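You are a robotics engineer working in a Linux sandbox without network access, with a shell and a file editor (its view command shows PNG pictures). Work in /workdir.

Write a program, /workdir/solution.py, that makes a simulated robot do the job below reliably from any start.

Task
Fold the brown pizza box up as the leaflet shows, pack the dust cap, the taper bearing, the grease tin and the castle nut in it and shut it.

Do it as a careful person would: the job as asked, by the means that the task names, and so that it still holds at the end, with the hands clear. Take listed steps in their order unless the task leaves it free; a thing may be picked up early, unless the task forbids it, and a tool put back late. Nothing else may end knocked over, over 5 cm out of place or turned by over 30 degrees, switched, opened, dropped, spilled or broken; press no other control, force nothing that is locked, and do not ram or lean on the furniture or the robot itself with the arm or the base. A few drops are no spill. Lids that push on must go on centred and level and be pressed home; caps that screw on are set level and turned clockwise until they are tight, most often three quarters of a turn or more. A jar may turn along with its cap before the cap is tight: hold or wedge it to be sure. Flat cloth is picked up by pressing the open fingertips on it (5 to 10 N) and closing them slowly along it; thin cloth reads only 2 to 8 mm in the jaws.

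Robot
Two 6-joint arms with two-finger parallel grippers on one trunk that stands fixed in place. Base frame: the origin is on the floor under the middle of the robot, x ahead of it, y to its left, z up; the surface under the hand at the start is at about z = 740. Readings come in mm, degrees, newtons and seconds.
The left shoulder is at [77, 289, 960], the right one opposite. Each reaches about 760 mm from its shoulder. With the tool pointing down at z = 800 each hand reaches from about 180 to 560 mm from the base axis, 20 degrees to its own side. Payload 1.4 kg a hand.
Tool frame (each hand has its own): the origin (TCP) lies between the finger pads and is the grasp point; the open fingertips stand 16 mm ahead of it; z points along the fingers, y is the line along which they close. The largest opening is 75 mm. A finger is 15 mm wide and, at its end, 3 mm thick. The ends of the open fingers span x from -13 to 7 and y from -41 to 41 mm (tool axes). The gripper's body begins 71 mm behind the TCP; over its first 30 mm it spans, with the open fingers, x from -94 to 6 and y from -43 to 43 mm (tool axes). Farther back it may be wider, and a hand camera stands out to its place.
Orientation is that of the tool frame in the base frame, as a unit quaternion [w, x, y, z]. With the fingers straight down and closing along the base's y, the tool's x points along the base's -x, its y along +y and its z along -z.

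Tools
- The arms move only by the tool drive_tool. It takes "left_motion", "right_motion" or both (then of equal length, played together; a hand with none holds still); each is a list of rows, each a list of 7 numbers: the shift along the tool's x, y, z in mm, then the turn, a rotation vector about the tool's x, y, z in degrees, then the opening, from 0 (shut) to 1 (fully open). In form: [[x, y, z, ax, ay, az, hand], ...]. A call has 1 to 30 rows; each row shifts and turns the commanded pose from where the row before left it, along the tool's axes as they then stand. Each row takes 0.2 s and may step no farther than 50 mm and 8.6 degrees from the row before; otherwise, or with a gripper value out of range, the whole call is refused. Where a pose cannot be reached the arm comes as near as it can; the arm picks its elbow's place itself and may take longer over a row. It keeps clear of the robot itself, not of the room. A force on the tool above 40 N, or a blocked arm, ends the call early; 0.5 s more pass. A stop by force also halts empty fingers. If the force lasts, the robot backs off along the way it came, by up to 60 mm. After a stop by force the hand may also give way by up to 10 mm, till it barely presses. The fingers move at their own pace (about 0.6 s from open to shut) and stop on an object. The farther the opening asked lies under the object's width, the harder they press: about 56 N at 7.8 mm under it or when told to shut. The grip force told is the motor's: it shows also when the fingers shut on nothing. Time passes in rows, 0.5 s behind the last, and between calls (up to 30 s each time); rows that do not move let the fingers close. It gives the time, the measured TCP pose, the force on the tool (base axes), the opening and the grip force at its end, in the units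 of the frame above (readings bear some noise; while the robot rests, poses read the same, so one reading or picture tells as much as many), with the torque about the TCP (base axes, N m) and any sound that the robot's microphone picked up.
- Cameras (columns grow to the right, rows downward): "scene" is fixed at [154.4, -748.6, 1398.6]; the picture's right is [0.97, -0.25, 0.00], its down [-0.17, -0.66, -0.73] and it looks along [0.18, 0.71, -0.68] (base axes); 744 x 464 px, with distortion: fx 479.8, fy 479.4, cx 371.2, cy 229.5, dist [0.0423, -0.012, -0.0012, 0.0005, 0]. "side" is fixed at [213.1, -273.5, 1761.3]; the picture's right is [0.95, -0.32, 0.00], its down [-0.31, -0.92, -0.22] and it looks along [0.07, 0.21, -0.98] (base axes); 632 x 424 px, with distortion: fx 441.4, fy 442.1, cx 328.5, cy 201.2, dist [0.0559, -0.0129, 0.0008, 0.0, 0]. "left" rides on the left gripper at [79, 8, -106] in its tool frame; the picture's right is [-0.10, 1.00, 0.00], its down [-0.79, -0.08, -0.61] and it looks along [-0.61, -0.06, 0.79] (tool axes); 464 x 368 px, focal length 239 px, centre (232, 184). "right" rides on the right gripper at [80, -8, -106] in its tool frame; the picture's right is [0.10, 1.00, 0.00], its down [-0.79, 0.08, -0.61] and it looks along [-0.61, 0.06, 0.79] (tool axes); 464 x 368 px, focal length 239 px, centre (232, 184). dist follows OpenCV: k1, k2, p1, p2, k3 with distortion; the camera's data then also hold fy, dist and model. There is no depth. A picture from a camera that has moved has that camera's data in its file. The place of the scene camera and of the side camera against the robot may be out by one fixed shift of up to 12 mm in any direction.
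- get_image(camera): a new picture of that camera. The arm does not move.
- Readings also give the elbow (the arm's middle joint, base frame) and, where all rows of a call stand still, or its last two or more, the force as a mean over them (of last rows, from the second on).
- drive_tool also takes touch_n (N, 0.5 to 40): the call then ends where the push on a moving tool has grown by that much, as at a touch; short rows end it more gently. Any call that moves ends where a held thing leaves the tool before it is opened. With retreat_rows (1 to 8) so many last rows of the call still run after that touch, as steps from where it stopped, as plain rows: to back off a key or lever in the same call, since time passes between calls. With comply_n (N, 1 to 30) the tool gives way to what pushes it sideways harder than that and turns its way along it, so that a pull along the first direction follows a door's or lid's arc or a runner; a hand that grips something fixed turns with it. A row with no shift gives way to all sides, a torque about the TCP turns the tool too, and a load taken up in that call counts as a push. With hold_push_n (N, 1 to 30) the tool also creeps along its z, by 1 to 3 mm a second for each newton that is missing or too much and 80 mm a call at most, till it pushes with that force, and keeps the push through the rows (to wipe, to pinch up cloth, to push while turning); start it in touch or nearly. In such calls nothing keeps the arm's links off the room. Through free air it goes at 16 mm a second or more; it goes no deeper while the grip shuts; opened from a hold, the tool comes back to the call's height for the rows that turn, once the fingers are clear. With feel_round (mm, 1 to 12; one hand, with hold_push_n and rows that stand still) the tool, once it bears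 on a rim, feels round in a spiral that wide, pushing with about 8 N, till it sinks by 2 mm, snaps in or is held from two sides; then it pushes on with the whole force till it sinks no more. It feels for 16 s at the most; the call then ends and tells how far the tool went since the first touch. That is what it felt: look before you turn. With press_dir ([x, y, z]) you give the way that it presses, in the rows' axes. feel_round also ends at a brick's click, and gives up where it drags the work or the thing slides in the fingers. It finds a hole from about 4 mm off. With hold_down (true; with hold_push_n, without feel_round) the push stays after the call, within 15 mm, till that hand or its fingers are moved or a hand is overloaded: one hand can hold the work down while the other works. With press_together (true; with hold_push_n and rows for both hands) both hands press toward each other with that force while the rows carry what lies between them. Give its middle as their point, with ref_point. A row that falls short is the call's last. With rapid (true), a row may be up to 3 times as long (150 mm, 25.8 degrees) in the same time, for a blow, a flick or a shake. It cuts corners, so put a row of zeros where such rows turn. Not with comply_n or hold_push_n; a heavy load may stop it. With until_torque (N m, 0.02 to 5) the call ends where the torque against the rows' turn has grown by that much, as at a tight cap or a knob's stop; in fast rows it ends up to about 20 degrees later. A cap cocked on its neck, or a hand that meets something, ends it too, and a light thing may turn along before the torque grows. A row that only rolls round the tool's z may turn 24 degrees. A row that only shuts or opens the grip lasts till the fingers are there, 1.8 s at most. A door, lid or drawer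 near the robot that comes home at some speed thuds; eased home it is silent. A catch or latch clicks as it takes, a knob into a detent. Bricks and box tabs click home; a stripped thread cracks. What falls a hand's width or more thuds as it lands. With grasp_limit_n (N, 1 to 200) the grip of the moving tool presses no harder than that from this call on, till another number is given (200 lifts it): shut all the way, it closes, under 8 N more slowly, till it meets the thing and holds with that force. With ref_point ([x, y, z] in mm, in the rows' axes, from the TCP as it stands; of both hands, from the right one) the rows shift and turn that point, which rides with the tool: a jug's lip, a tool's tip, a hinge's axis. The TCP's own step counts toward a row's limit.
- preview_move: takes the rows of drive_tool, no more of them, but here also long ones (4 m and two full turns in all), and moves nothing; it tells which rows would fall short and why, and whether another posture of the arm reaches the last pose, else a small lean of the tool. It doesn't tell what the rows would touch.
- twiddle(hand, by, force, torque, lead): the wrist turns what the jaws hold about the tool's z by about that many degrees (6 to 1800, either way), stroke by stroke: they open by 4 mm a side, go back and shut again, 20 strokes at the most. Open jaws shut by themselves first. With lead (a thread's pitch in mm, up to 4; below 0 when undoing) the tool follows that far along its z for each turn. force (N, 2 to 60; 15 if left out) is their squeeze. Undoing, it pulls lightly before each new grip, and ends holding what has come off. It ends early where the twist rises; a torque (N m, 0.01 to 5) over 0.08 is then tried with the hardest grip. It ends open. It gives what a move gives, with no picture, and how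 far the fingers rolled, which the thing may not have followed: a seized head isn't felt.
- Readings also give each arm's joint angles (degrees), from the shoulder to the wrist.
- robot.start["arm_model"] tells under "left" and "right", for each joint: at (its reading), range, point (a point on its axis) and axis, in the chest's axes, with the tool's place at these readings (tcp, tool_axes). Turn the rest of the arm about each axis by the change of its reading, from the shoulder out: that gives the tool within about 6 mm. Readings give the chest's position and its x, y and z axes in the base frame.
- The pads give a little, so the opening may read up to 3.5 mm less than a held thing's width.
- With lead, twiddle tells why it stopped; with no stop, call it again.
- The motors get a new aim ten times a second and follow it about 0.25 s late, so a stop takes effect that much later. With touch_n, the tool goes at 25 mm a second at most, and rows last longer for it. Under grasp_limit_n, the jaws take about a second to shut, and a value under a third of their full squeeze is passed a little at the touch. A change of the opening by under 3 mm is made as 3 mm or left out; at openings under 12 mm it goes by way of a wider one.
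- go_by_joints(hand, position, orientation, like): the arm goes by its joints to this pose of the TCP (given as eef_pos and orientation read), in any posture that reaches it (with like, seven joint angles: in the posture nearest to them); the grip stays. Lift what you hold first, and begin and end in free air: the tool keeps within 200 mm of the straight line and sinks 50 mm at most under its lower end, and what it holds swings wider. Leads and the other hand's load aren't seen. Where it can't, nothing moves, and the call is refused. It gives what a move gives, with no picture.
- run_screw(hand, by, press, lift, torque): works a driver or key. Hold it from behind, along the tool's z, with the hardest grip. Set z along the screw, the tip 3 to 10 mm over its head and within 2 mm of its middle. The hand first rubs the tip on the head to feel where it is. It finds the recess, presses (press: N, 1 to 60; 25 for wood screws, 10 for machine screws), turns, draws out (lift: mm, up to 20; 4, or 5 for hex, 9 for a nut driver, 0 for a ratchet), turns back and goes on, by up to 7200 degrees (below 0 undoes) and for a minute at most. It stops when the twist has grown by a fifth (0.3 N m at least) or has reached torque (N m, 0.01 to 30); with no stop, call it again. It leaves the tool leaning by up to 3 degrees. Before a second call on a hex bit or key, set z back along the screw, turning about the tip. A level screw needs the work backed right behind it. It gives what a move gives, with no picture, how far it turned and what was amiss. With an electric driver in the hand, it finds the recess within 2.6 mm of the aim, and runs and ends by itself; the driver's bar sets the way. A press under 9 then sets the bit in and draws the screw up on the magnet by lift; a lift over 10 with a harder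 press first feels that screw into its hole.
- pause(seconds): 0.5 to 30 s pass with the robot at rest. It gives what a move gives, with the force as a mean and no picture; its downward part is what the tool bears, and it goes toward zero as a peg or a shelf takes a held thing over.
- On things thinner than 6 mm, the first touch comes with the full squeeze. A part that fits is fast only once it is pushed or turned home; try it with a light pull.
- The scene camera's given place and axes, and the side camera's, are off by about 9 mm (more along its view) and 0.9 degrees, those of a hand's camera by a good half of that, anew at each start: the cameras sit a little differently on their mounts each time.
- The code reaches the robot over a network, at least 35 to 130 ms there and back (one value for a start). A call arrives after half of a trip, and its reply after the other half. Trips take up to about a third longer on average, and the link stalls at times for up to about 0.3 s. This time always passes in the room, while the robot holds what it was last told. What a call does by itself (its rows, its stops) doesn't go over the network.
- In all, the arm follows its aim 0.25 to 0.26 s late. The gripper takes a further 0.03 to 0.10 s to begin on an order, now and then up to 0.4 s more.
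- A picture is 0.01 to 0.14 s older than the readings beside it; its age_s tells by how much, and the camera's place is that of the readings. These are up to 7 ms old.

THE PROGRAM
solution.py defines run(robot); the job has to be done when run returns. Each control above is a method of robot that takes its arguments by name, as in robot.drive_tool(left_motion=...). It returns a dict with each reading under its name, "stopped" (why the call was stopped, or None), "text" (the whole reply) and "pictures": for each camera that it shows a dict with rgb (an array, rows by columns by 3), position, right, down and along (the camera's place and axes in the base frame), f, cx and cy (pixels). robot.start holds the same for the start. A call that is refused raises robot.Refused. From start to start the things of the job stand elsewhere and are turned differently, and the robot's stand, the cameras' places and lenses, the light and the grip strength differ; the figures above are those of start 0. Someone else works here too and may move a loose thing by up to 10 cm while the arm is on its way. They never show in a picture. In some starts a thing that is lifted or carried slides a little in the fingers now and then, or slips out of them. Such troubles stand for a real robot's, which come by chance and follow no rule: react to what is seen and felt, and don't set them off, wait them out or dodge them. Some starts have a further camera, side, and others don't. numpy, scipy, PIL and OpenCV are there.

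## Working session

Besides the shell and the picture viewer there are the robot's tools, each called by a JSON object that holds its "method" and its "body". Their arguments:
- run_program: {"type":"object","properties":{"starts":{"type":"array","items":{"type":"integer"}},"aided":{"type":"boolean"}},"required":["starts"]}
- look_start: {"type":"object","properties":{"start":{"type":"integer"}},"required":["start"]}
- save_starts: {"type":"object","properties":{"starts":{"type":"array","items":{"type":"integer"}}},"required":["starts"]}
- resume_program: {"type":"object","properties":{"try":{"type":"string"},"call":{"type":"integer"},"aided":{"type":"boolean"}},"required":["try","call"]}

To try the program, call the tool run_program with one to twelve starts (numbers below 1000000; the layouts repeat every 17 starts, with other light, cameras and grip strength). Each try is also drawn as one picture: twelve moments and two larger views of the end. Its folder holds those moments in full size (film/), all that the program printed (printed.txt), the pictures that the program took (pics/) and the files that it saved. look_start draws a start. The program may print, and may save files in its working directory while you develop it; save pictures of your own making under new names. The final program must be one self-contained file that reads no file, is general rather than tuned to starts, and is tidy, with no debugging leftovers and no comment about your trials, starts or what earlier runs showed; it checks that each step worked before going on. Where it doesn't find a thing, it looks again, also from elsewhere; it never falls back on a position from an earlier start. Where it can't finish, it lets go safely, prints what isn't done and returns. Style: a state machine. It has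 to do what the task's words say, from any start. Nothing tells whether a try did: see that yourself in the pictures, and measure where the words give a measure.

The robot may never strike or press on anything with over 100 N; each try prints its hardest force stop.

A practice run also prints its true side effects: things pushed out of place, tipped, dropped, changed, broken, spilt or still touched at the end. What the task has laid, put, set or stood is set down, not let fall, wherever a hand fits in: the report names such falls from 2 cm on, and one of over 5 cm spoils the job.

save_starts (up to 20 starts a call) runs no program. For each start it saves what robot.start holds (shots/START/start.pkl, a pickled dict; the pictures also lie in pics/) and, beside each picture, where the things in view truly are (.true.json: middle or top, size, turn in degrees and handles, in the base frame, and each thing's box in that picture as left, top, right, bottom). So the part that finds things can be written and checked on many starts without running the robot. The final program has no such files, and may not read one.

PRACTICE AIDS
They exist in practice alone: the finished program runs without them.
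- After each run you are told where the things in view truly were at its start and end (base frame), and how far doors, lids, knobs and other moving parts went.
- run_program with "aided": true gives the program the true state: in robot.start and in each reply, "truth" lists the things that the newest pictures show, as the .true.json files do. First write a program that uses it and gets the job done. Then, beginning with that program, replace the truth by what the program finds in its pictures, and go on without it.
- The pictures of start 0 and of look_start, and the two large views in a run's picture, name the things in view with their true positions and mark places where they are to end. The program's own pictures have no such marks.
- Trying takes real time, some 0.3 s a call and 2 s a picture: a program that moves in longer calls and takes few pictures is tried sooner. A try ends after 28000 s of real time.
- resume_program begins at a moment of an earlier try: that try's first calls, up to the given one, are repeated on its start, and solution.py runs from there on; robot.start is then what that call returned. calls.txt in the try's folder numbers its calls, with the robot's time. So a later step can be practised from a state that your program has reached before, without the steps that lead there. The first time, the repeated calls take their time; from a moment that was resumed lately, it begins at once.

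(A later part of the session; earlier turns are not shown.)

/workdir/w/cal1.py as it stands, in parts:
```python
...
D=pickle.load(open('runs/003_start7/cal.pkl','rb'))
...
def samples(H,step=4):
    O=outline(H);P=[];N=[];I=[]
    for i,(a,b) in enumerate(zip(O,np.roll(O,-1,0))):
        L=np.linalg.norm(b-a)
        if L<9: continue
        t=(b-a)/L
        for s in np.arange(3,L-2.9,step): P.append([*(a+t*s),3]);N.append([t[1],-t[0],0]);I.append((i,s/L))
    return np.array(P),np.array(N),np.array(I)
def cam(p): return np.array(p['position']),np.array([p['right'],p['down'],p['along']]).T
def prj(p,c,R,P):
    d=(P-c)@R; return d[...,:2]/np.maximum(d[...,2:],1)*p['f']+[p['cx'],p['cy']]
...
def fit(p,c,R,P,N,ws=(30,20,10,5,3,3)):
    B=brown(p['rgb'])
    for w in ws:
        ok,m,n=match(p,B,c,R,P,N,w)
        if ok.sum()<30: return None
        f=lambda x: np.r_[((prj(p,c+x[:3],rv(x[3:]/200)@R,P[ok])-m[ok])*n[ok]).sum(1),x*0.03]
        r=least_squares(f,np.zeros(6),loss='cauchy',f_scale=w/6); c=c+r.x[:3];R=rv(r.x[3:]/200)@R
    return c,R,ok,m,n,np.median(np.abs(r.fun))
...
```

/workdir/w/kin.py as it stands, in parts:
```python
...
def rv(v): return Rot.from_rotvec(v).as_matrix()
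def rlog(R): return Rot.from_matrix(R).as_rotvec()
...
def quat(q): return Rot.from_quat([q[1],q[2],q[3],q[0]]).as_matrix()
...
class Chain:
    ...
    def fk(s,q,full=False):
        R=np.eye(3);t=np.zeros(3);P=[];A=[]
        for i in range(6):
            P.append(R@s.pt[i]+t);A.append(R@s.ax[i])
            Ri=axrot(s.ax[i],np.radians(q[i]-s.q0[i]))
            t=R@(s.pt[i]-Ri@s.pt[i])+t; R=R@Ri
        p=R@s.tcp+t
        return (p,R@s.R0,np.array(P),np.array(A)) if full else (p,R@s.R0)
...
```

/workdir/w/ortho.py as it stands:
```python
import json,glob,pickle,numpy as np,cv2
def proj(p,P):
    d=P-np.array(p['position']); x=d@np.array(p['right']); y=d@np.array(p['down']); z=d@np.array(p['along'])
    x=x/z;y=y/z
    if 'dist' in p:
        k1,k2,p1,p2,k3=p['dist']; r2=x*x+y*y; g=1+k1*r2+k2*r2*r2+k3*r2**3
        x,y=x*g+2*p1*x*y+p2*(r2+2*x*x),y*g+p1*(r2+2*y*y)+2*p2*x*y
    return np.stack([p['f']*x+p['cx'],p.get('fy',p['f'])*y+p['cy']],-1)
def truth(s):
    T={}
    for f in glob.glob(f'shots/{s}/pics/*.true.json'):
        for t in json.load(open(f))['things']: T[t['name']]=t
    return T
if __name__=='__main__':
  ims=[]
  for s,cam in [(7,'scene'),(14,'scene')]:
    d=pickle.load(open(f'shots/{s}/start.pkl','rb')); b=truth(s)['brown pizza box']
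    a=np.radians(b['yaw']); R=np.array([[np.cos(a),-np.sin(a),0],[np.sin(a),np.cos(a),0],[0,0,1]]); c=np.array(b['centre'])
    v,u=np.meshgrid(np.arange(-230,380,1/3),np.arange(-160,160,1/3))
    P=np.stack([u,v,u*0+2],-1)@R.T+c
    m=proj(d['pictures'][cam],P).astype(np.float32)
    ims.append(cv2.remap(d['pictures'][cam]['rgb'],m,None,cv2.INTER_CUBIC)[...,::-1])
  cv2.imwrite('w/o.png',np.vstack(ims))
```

View /workdir/w/o.png

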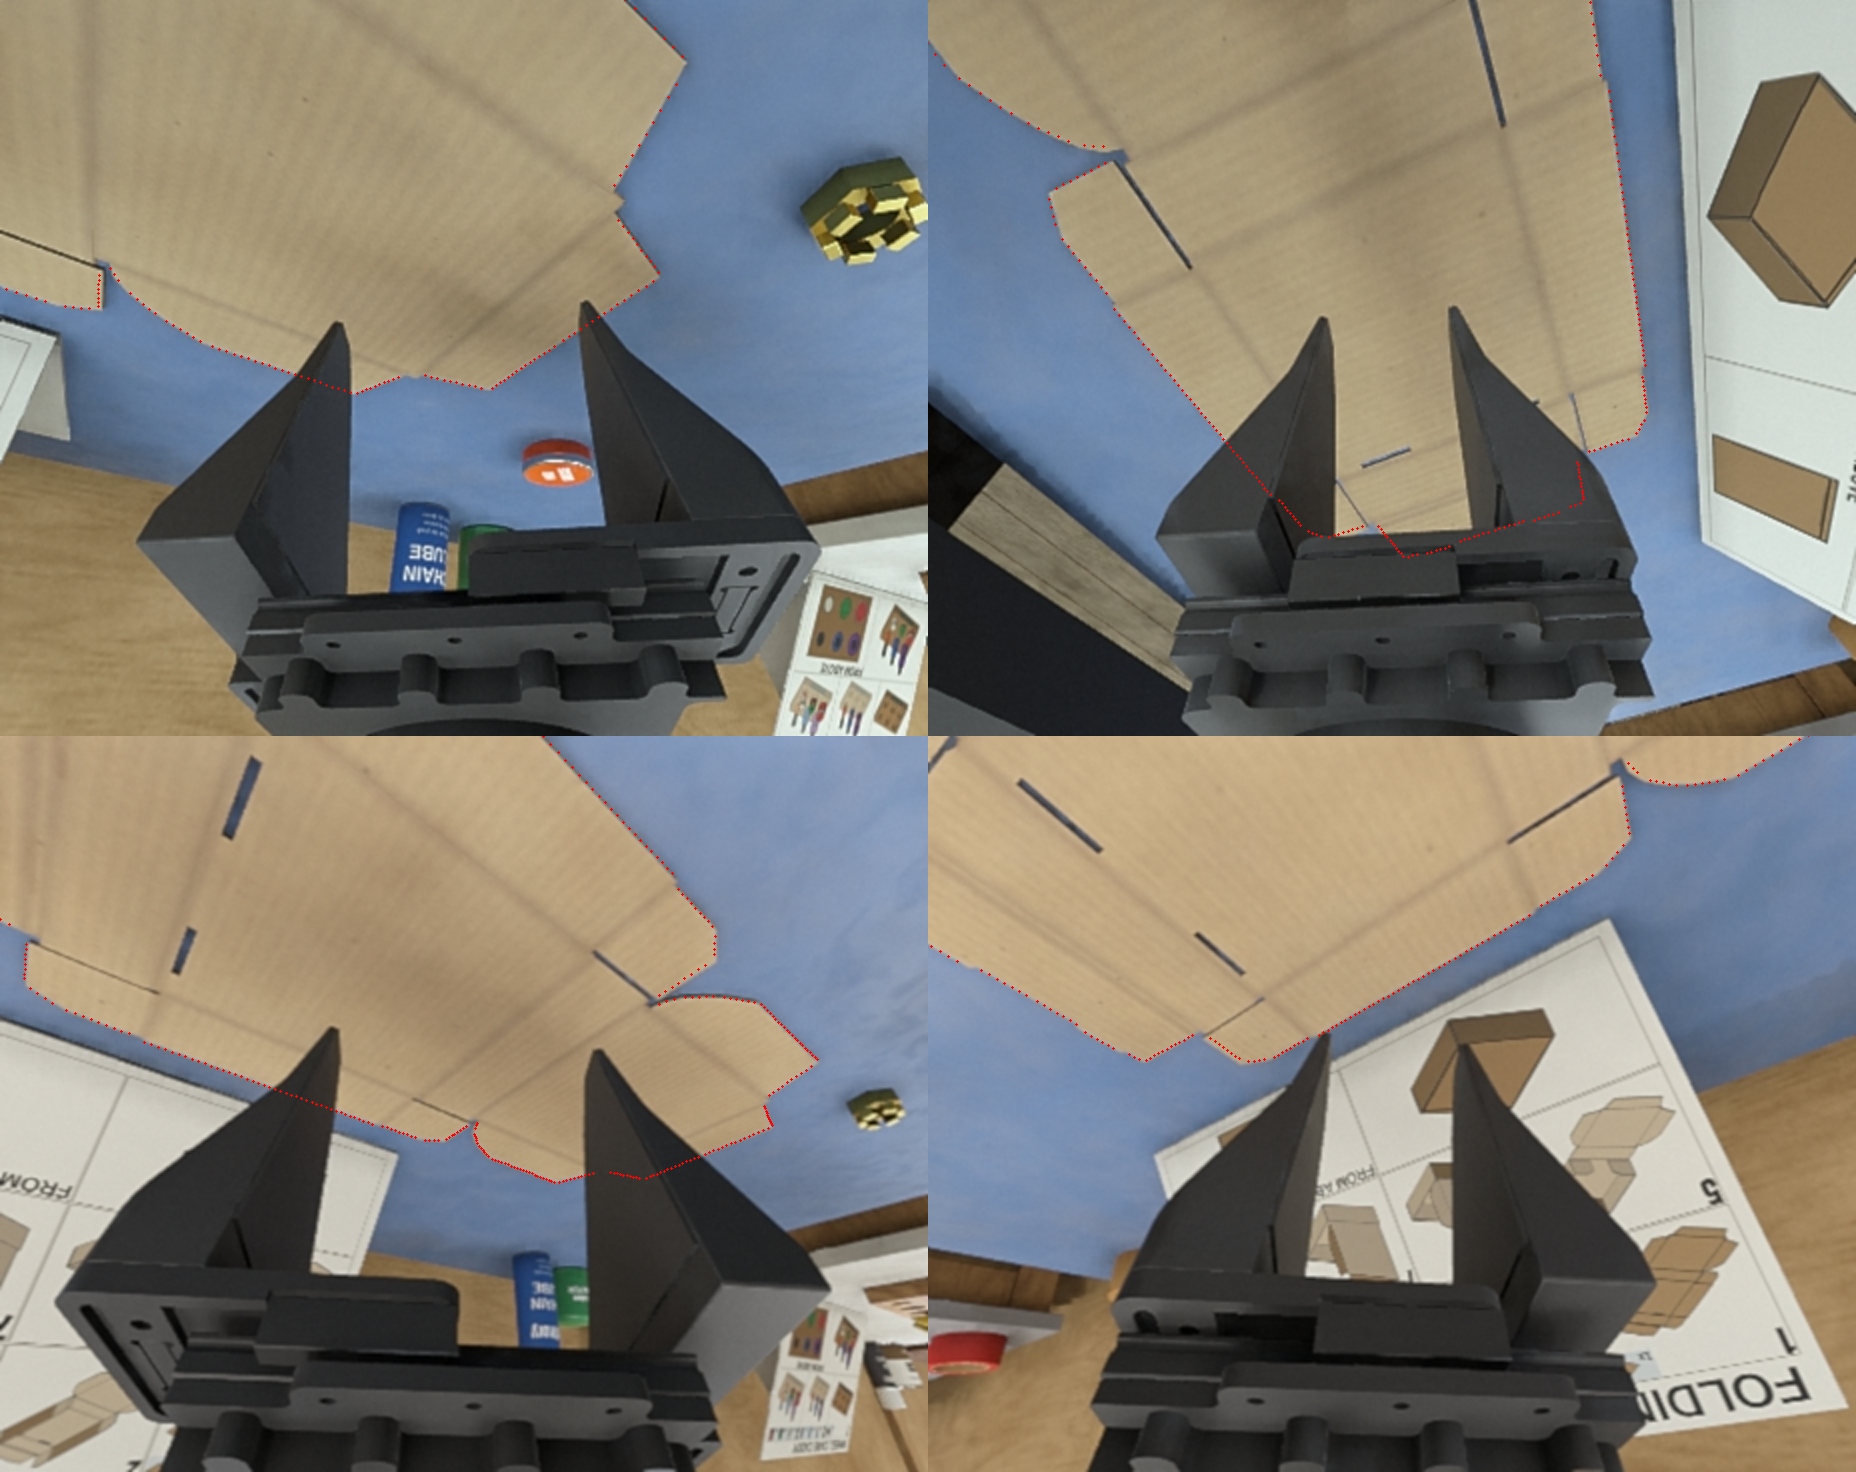

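```bash
cd /workdir; rm w/o.png; python3 w/cal2.py
```

```text
0.13530711768503612 0.13277994506817634
0.12868080055891878 0.12510116566618323
0.07676368602168729 0.0692234247353921
0.17362482684016625 0.13275454527632854
[[0.0, -194.9], [30.0, -195.0], [32.0, -197.9], [60.0, -198.1], [62.0, -195.0], [78.2, -195.0], [81.0, -147.1], [80.0, -140.0], [84.0, -140.0], [86.0, -144.8], [122.9, -144.9], [133.0, -124.9], [133.0, -86.0], [135.0, -86.0], [135.0, 86.0], [133.1, 86.0], [133.2, 124.9], [123.1, 144.8], [86.0, 144.9], [80.3, 145.5], [96.2, 153.5], [110.8, 171.7], [122.5, 194.5], [122.7, 285.8], [80.2, 302.7], [79.5, 308.0], [75.1, 308.3], [63.2, 352.0], [0.0, 352.0]]
```

View /workdir/w/o.png

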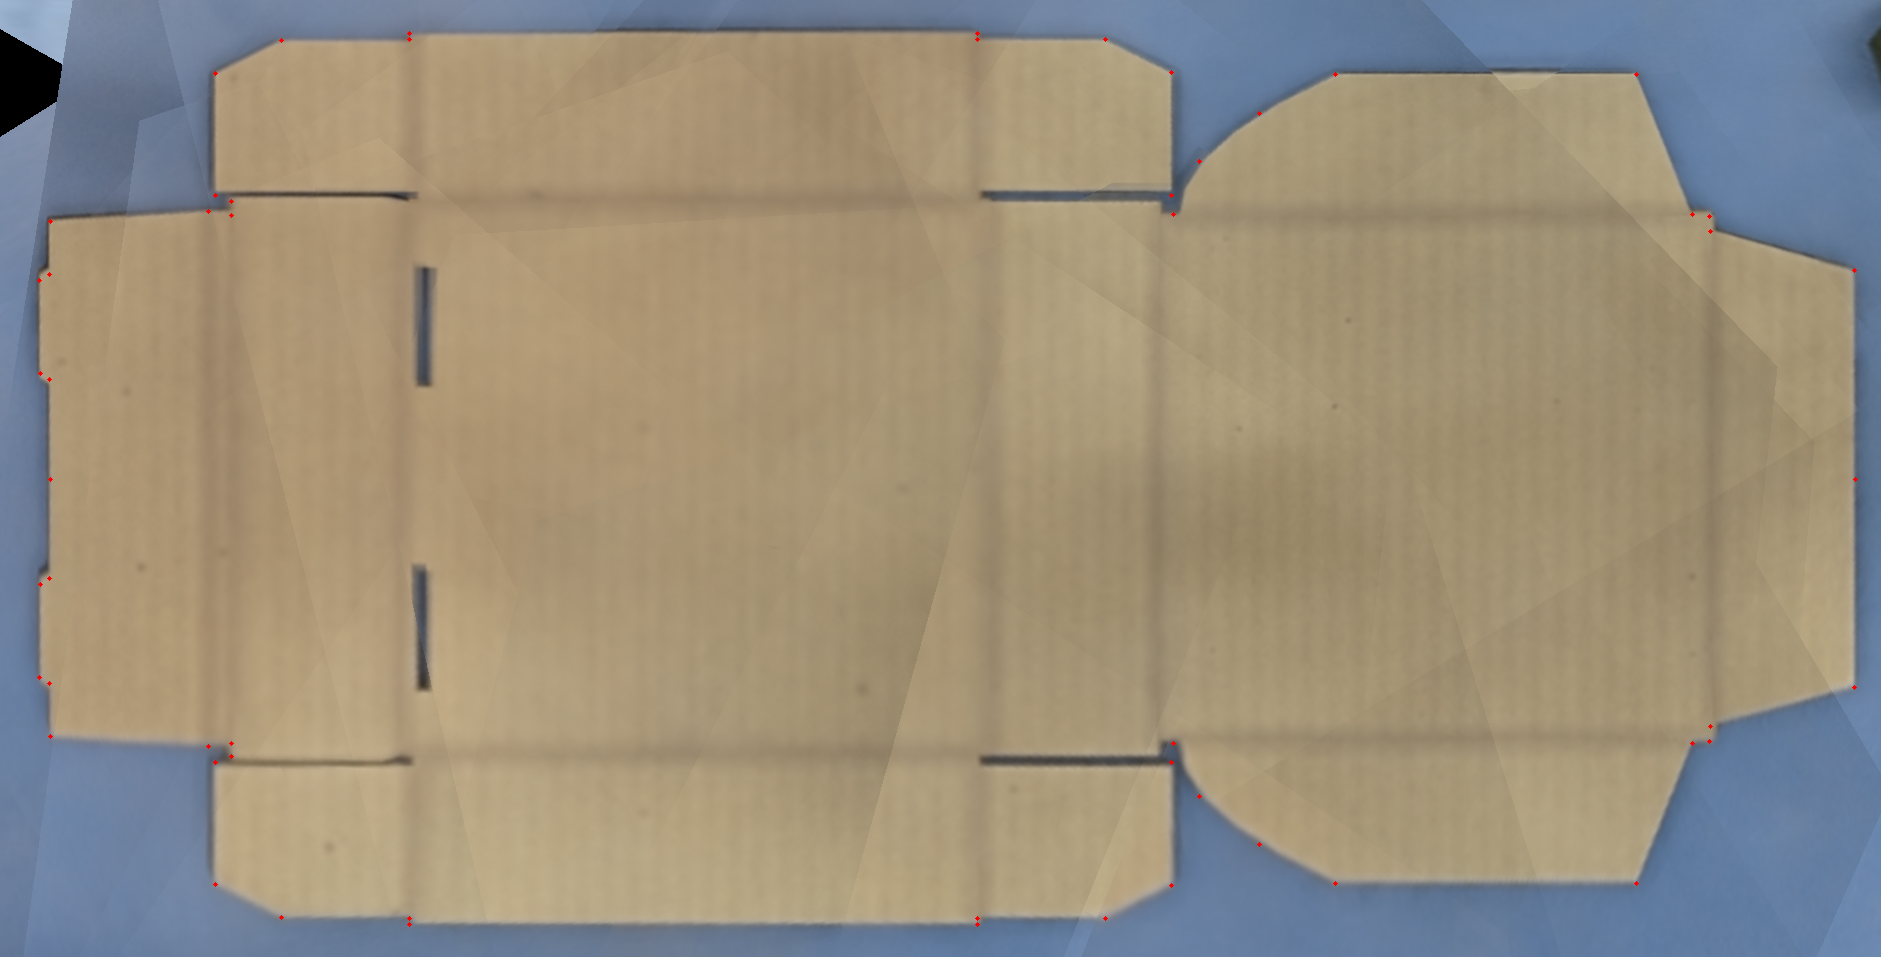

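```bash
cd /workdir; cat > w/cal3.py <<'E'
from cal1 import *
out=pickle.load(open('w/cal1.pkl','rb'))
H=np.array([(0,-195),(30,-195),(32,-198),(60,-198),(62,-195),(78,-195),(81,-147),(81,-140),(85.5,-140),(87,-145),(123,-145),(133,-125),(133,-86),(135,-86),(135,86),(133,86),(133,125),(123,145),(87,145),(80,143),(88,146),(96.2,153.5),(110.8,171.7),(122.6,194.5),(122.6,286),(80,302.7),(80,308),(75,308),(63,352),(0,352)],float)
def sil(P,N,c):
    P=P.copy(); P[:,2]=np.where(((c-P)*N).sum(1)>0,0,3); return P
P,N,I=samples(H,4); o=np.array([433.2,-52.7,740])
V=[]
for d,f in out:
    r=fit(d['pic'],f[0],f[1],sil(P,N,f[0]),N,(6,4,3,3,2)); V.append((d,r))
pickle.dump(V,open('w/cal3.pkl','wb'))
E
python3 w/cal3.py
cat > w/cal4.py <<'E'
from cal1 import *
V=pickle.load(open('w/cal3.pkl','rb')); o=np.array([433.2,-52.7,740])
for h in ('left','right'):
    ch=Chain(D['start'],h); W=[(d,r) for d,r in V if d['h']==h and r[2].sum()>125 and r[5]>0.02]
    print(h,'fk-read',np.abs([np.r_[ch.fk(d['q'])[0]-d['read'][0],np.degrees(rlog(ch.fk(d['q'])[1]@d['read'][1].T))] for d,r in W]).max(0))
    M=[]
    for d,r in W:
        c,R=cam(d['pic']); p,T=d['read']; M.append(np.r_[T.T@(c-p),np.degrees(rlog(T.T@R))])
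    print(' mount',np.mean(M,0).round(2).tolist(),np.std(M,0).round(2).tolist()); m=np.mean(M,0)
    def grav(q):
        p,R,Pt,A=ch.fk(q,True); ms=[(1.5,(Pt[1]+Pt[2])/2,1),(1.0,(Pt[2]+Pt[3])/2,2),(0.45,Pt[4],3),(0.4,Pt[5],4),(0.7,p+R@[-44,0,-80],5)]
        return np.array([sum(A[i]@np.cross(x-Pt[i],[0,0,-9.8*w])/1000 for w,x,j in ms if j>=i) for i in range(6)])
    G=[grav(d['q']) for d,r in W]
    for name,mask in [('off+mount',[1]*12+[0]*30),('+sag',[1]*18+[0]*24),('+base',[1]*24+[0]*18),('+gain',[1]*18+[0]*6+[1]*6+[0]*12),('+backlash',[1]*18+[0]*12+[1]*6+[0]*6),('+signG',[1]*18+[0]*18+[1]*6),('all',[1]*42)]:
        mask=np.array(mask,bool)
        def res(y,raw=False):
            x=np.zeros(42);x[mask]=y; E=[]
            for k,((d,r),g) in enumerate(zip(W,G)):
                i=[j for j,e in enumerate(D['data']) if np.allclose(e['q'],d['q'])][0]
                sg=np.sign(d['q']-D['data'][i-1]['q'])
                p,T=ch.fk(d['q']+x[:6]+x[12:18]*g+x[24:30]*(d['q']-ch.q0)/50+x[30:36]*sg+x[36:42]*np.tanh(g/0.05))
                B=rv(np.radians(x[21:24])); p=B@(p-ch.pt[0])+ch.pt[0]+x[18:21]; T=B@T
                c=p+T@(m[:3]+x[6:9]); R=T@rv(np.radians(x[9:12]))@rv(np.radians(m[3:]))
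                tip=p+T@[0,0,16]; tip2=r[0]+o+r[1]@R.T@(tip-c)
                E.append(np.r_[tip2-tip,np.degrees(rlog(r[1]@R.T))*3])
            E=np.array(E)
            return E if raw else np.r_[E.ravel(),y*0.15]
        s=least_squares(res,np.zeros(mask.sum()),loss='soft_l1'); E=res(s.x,True)
        print(name,'rms',np.sqrt((E**2).mean(0))/[1,1,1,3,3,3]); print('    ',s.x.round(2).tolist())
E
python3 w/cal4.py
```

```text
left fk-read [0.6 0.5 0.5 0.1 0.1 0.1]
 mount [78.86, 7.39, -106.06, -28.5, -31.36, 91.68] [0.42, 0.61, 0.23, 0.07, 0.06, 0.04]
off+mount rms [2.2 2.4 1.3 0.5 0.3 0.1]
     [1.72, -0.47, 2.45, -4.45, 2.0, -1.04, 3.98, 1.02, -16.02, -0.34, -0.37, -0.81]
+sag rms [1.  2.3 1.1 0.6 0.2 0.1]
     [1.74, -1.72, 2.83, -3.59, 2.33, -0.85, 4.32, 0.9, -13.98, -0.05, -0.36, -0.69, 0.0, 0.09, -0.03, -1.28, 1.12, -0.0]
+base rms [0.4 0.6 0.4 0.1 0.1 0.1]
     [0.13, 0.98, -0.07, -2.74, 1.75, -2.01, 4.16, 1.36, -9.36, 0.28, -0.18, -0.51, 0.0, 0.02, -0.01, 0.11, 1.05, 0.01, -12.94, -3.68, -1.2, -0.08, -1.34, -0.13]
+gain rms [1.  2.4 0.9 0.5 0.2 0.1]
     [1.76, -3.69, 4.07, -3.15, 2.35, -0.73, 4.14, 1.06, -14.76, -0.03, -0.27, -0.6, 0.0, 0.36, -0.32, -0.16, 2.55, 0.0, 0.02, -1.26, 0.48, 1.33, 1.0, 0.05]
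+backlash rms [0.9 2.2 1.1 0.6 0.2 0.1]
     [1.75, -1.57, 1.87, -3.38, 2.36, -0.84, 4.07, 1.05, -14.58, -0.01, -0.39, -0.68, 0.0, 0.07, 0.18, -1.92, 1.29, 0.01, -0.06, 0.01, 0.08, -0.09, -0.02, 0.04]
+signG rms [1.1 2.2 1.1 0.6 0.2 0.1]
     [1.75, -0.88, 1.49, -1.55, 2.29, -0.87, 4.3, 0.89, -14.0, -0.06, -0.34, -0.71, 0.0, 0.09, -0.06, -1.3, 0.43, 0.0, -0.0, -0.88, 1.49, -2.06, 0.15, 0.01]
all rms [0.3 0.5 0.4 0.1 0.1 0.1]
     [0.2, 0.34, 0.49, -1.36, 1.66, -2.07, 4.4, 1.43, -9.3, 0.26, -0.13, -0.63, 0.0, 0.05, -0.13, 0.44, -0.1, 0.0, -11.65, -3.96, -0.02, -0.03, -1.42, -0.2, 0.35, -0.21, -0.08, 0.43, -0.42, -0.08, -0.06, -0.02, 0.03, -0.03, -0.01, 0.02, -0.0, 0.34, 0.49, -1.52, 0.09, 0.01]
right fk-read [0.5 0.8 0.6 0.1 0.1 0.1]
 mount [79.88, -7.79, -106.45, -30.56, -27.74, 80.99] [0.21, 0.36, 0.25, 0.06, 0.06, 0.05]
off+mount rms [2.9 4.5 2.7 0.6 0.7 0.3]
     [3.21, -2.51, 5.28, -8.82, 1.4, -0.07, -5.45, -1.67, -7.71, 0.35, 0.11, 0.58]
+sag rms [1.8 4.  1.6 0.9 0.5 0.3]
     [3.15, -5.4, 6.53, -7.48, 1.81, -0.33, -5.08, 0.26, -3.23, -0.03, 0.0, 0.8, -0.0, 0.22, -0.23, -0.79, 2.28, -0.04]
+base rms [0.8 0.7 0.5 0.1 0.1 0.1]
     [0.17, 0.09, 0.1, -6.51, 0.45, -2.16, -4.4, -0.85, -0.65, -0.33, 0.08, 0.21, -0.0, 0.06, 0.03, 0.34, 0.83, 0.0, -24.92, 1.7, 0.03, 0.07, -1.24, 0.17]
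+gain rms [2.2 2.8 1.5 0.8 0.6 0.4]
     [2.67, -5.4, 10.77, -8.68, 1.72, -0.53, -6.01, 0.94, -4.57, -0.02, 0.07, 0.86, 0.0, 0.28, -0.93, 0.13, 1.84, -0.03, 0.73, -2.05, -1.56, -0.31, 0.11, 0.13]
+backlash rms [1.8 3.8 1.6 0.9 0.6 0.3]
     [3.17, -5.35, 7.04, -7.6, 1.77, -0.43, -5.38, 0.28, -3.25, 0.03, 0.02, 0.92, 0.0, 0.22, -0.32, -0.65, 2.07, -0.03, 0.06, -0.02, -0.08, 0.0, 0.02, -0.01]
+signG rms [1.7 4.1 1.6 0.9 0.6 0.3]
     [3.2, -2.75, 3.49, -7.27, 1.73, -0.38, -5.13, 0.28, -2.99, 0.07, -0.02, 0.89, -0.0, 0.23, -0.32, -0.46, 1.18, -0.04, 0.0, -2.76, 3.49, -0.38, 0.21, -0.83]
all rms [0.4 0.6 0.3 0.1 0.1 0.1]
     [0.18, 0.46, 0.32, -6.99, 0.45, -2.11, -4.39, -0.75, -1.71, -0.35, 0.02, 0.06, -0.0, 0.01, -0.09, 0.32, 0.34, -0.01, -25.75, 1.59, 0.24, 0.08, -1.22, 0.18, -0.26, -0.37, -0.55, -0.34, 0.44, -0.0, -0.05, 0.02, 0.01, 0.05, -0.05, -0.0, -0.0, 0.46, 0.32, 0.13, 0.25, -0.16]
```

```bash
cd /workdir; python3 -c "
import pickle,cv2,numpy as np
P=pickle.load(open('runs/003_start7/fing.pkl','rb'))
def g(x): return (255*(x/255.)**0.6).astype(np.uint8)
cv2.imwrite('w/o.png',g(cv2.resize(np.hstack([p['rgb'][...,::-1] for r,p in P]),None,fx=1.7,fy=1.7,interpolation=cv2.INTER_CUBIC)))
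for r,p in P: print(r[0],p['position'],p['along'])
"; tail -5 runs/003_start7/calls.txt
```

```text
[381.2  49.5 900.7] [ 384.2 -206.1 1023.5] [-0.0548  0.7295 -0.6818]
[380.9  50.9 899.1] [ 384.7 -205.3 1023. ] [-0.0556  0.7295 -0.6817]
149 177.8 s drive_tool
150 180.9 s drive_tool
151 181.0 s get_image
152 182.2 s drive_tool
153 182.3 s get_image
```

View /workdir/w/o.png

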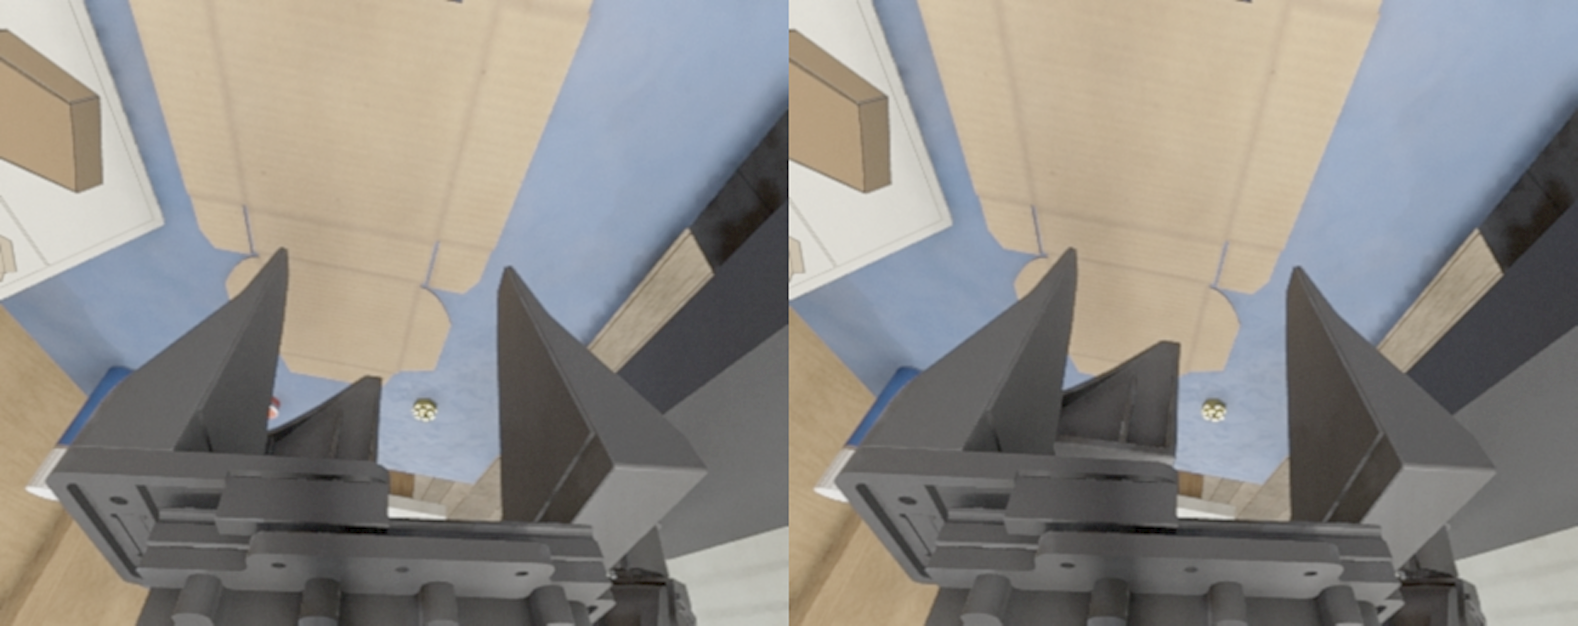

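```bash
cd /workdir; cat > w/fg.py <<'E'
import sys; sys.path.insert(0,'w')
from ortho import *; from kin import *
def g(x): return (255*(x/255.)**0.55).astype(np.uint8)
def grid(im,a0,b0,k):
    im=np.ascontiguousarray(g(im[...,::-1]))
    for a in range(-200,200,20):
        x=int((a-a0)*k); cv2.line(im,(x,0),(x,2000),(0,200,255) if a else (0,0,255),1); cv2.putText(im,str(a),(x+2,12),0,0.4,(0,0,200))
        y=int((a-b0)*k); cv2.line(im,(0,y),(2000,y),(0,200,255) if a else (0,0,255),1); cv2.putText(im,str(a),(2,y-2),0,0.4,(0,0,200))
    return im
d=pickle.load(open('shots/2/start.pkl','rb')); p=np.array(d['left_eef_pos']); R=quat(d['left_orientation'])
x,z=np.meshgrid(np.arange(-130,110,1/3.5),np.arange(-150,50,1/3.5))
m=proj(d['pictures']['scene'],np.stack([x,x*0+45,z],-1)@R.T+p).astype(np.float32)
A=grid(cv2.remap(d['pictures']['scene']['rgb'],m,None,cv2.INTER_CUBIC),-130,-150,3.5)
d=pickle.load(open('shots/7/start.pkl','rb')); p=np.array(d['right_eef_pos']); R=quat(d['right_orientation'])
y,z=np.meshgrid(np.arange(-80,80,1/5),np.arange(-110,30,1/5))
m=proj(d['pictures']['right'],np.stack([y*0+10,y,z],-1)@R.T+p).astype(np.float32)
B=grid(cv2.remap(d['pictures']['right']['rgb'],m,None,cv2.INTER_CUBIC),-80,-110,5)
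cv2.imwrite('w/o.png',np.hstack([A,B]))
E
python3 w/fg.py
```

```text
(no output)
```

View /workdir/w/o.png

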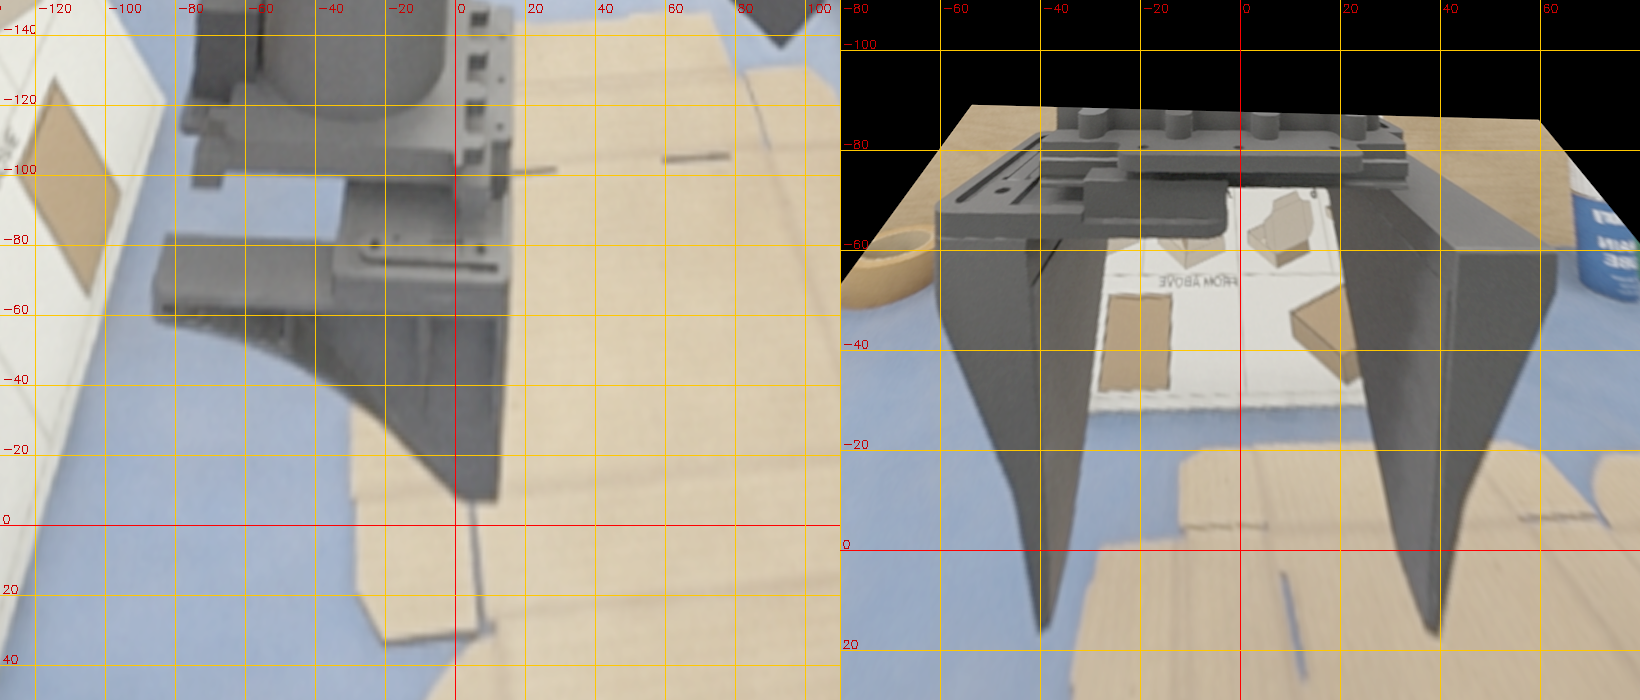

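```bash
cd /workdir; cat > w/tips.py <<'E'
import sys; sys.path.insert(0,'w')
from cal1 import *
def tips(rgb,guess):
    x=rgb.astype(np.float32).max(2); out=[]
    for g in guess:
        c0,r0=int(g[0])-35,int(g[1])-30
        W=cv2.resize(x[r0:r0+70,c0:c0+70],None,fx=4,fy=4,interpolation=cv2.INTER_CUBIC)
        lo,hi=np.percentile(W,4),np.median(W[:80]); m=(W<lo*0.45+hi*0.55).astype(np.uint8)
        n,L,st,_=cv2.connectedComponentsWithStats(m); k=max((i for i in range(1,n) if st[i,1]+st[i,3]==280),key=lambda i:st[i,4],default=None)
        if k is None or st[k,1]==0: return None
        t=st[k,1]; cols=np.nonzero(L[t+5]==k)[0]
        out.append([c0+(cols.mean()+.5)/4-.5,r0+t/4-.5])
    return np.array(out)
def solve(p,tp,T,w,rgb):
    c,R=cam(p); c=T.T@(c-tp); R=T.T@R; X=np.array([[5.5,-w/2-1.3,16],[5.5,w/2+1.3,16]])
    m=tips(rgb,prj(p,c,R,X))
    if m is None: return None
    s=least_squares(lambda x:(prj(p,c+x,R,X)-m).ravel(),np.zeros(3)); return np.r_[s.x,np.abs(s.fun).max()]
A=[]
for s in range(17):
    d=pickle.load(open(f'shots/{s}/start.pkl','rb'))
    r=[solve(d['pictures'][h],np.array(d[h+'_eef_pos']),quat(d[h+'_orientation']),d[h+'_width'],d['pictures'][h]['rgb']) for h in ('left','right')]
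    print(s,*r); A+=[x for x in r if x is not None and x[3]<2]
print(np.mean(A,0),np.std(A,0))
for h in ('left','right'):
    print(h,[solve(d['pic'],*d['read'],d['width'],d['pic']['rgb']) for d in D['data'] if d['h']==h and d['width']>70])
E
python3 w/tips.py
```

```text
0 [-5.  -0.6  1.7  0.1] [ 8.1 -5.4 -0.1  0.5]
1 [4.1 3.8 6.5 0.4] [-10.1  -0.2   4.2   0.1]
2 [-3.8  0.7  1.9  0.2] [ 4.9 -4.3  6.9  0.2]
3 [-0.9  2.2  3.6  0.3] [-1.2 10.7  2.4  0.4]
4 [-0.9  1.6 15.3  0.3] [-5.9  4.   8.5  0.1]
5 [-4.6 -1.2  4.6  0.2] [ 1.1  1.2 -3.6  0.2]
6 [-4.8  0.5  5.8  0. ] [-4.8  0.   1.7  0.3]
7 [ 3.   1.9 -6.2  0.1] [-5.5  0.8  0.9  0.2]
8 [-9.5 -0.1  2.5  0.1] [-3.5 -2.2  4.9  0.8]
9 [-22.   -7.8  24.7   2.4] [-3.2  3.1  9.5  0.4]
10 None [ 3.7 -1.3  0.4  0.1]
11 [-4.7  3.9 -1.2  0.4] [-6.8  2.   1.9  0. ]
12 [-2.8  6.1  0.8  0.3] [ 8.5 -3.8  0.6  0.2]
13 [-4.1 -2.5  3.1  0.5] [-5.6  1.4  1.4  0.1]
14 [-0.4  0.7 -1.1  0.3] [-4.5 -1.4  4.6  0.7]
15 [ 5.1  1.1 -7.7  2.4] [-0.1  1.8  4.2  0. ]
16 [ 7.1  3.3 -4.7  0.3] [ 2.8 -3.   1.7  0.4]
[-1.6  0.8  2.7  0.3] [4.8 3.2 4.1 0.2]
left [array([ 2.1,  2.5, -6.3,  0.1]), None, array([ 2.9,  2. , -6. ,  0.1]), array([ 3. ,  0.3, -6.7,  0. ]), array([ 3.7,  0.9, -6.4,  0.1]), array([ 2.9,  1.9, -6.4,  0.2]), array([ 4.6,  0.8, -7.5,  0.1]), array([ 3.2,  1.6, -7. ,  0.2])]
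right [array([  0.9,   3.2, -10. ,   0.1]), array([-5.6, -0.1,  1. ,  0.4]), array([-5.4, -0. ,  1.2,  0.4]), array([-5.4,  0.4,  0.8,  0.5]), array([ 21.9,  12.6, -50.5,   2.8]), array([-5.2, -0.5,  0.9,  0.3]), array([-5.2, -0.2,  1.1,  0.5]), array([-5.4,  0.3,  0.9,  0.2])]
```

```bash
cd /workdir; cat > w/top.py <<'E'
import sys; sys.path.insert(0,'w')
from ortho import *
ims=[];k=0.3
for s in range(17):
    d=pickle.load(open(f'shots/{s}/start.pkl','rb'))
    y,x=np.meshgrid(np.arange(750,-750,-1/k),np.arange(1050,0,-1/k)); P=np.stack([x,y,x*0+740],-1)
    o=[cv2.remap(d['pictures'][c]['rgb'],proj(d['pictures'][c],P).astype(np.float32),None,cv2.INTER_AREA)[...,::-1] for c in ('scene','side')]
    bad=(o[1].max(2)<90)|((o[1].min(2)>190)&(x<500))
    im=np.where(bad[...,None],o[0],o[1]).copy()
    for X in (200,400,600): cv2.line(im,(0,int((1050-X)*k)),(500,int((1050-X)*k)),(0,255,255),1)
    cv2.line(im,(225,0),(225,400),(0,255,255),1); cv2.putText(im,str(s),(5,25),0,0.9,(0,0,255),2); ims.append(im)
ims+=[ims[0]*0]*3
cv2.imwrite('w/o.png',np.vstack([np.hstack(ims[4*r:4*r+4]) for r in range(5)]))
E
python3 w/top.py
```

```text
(no output)
```

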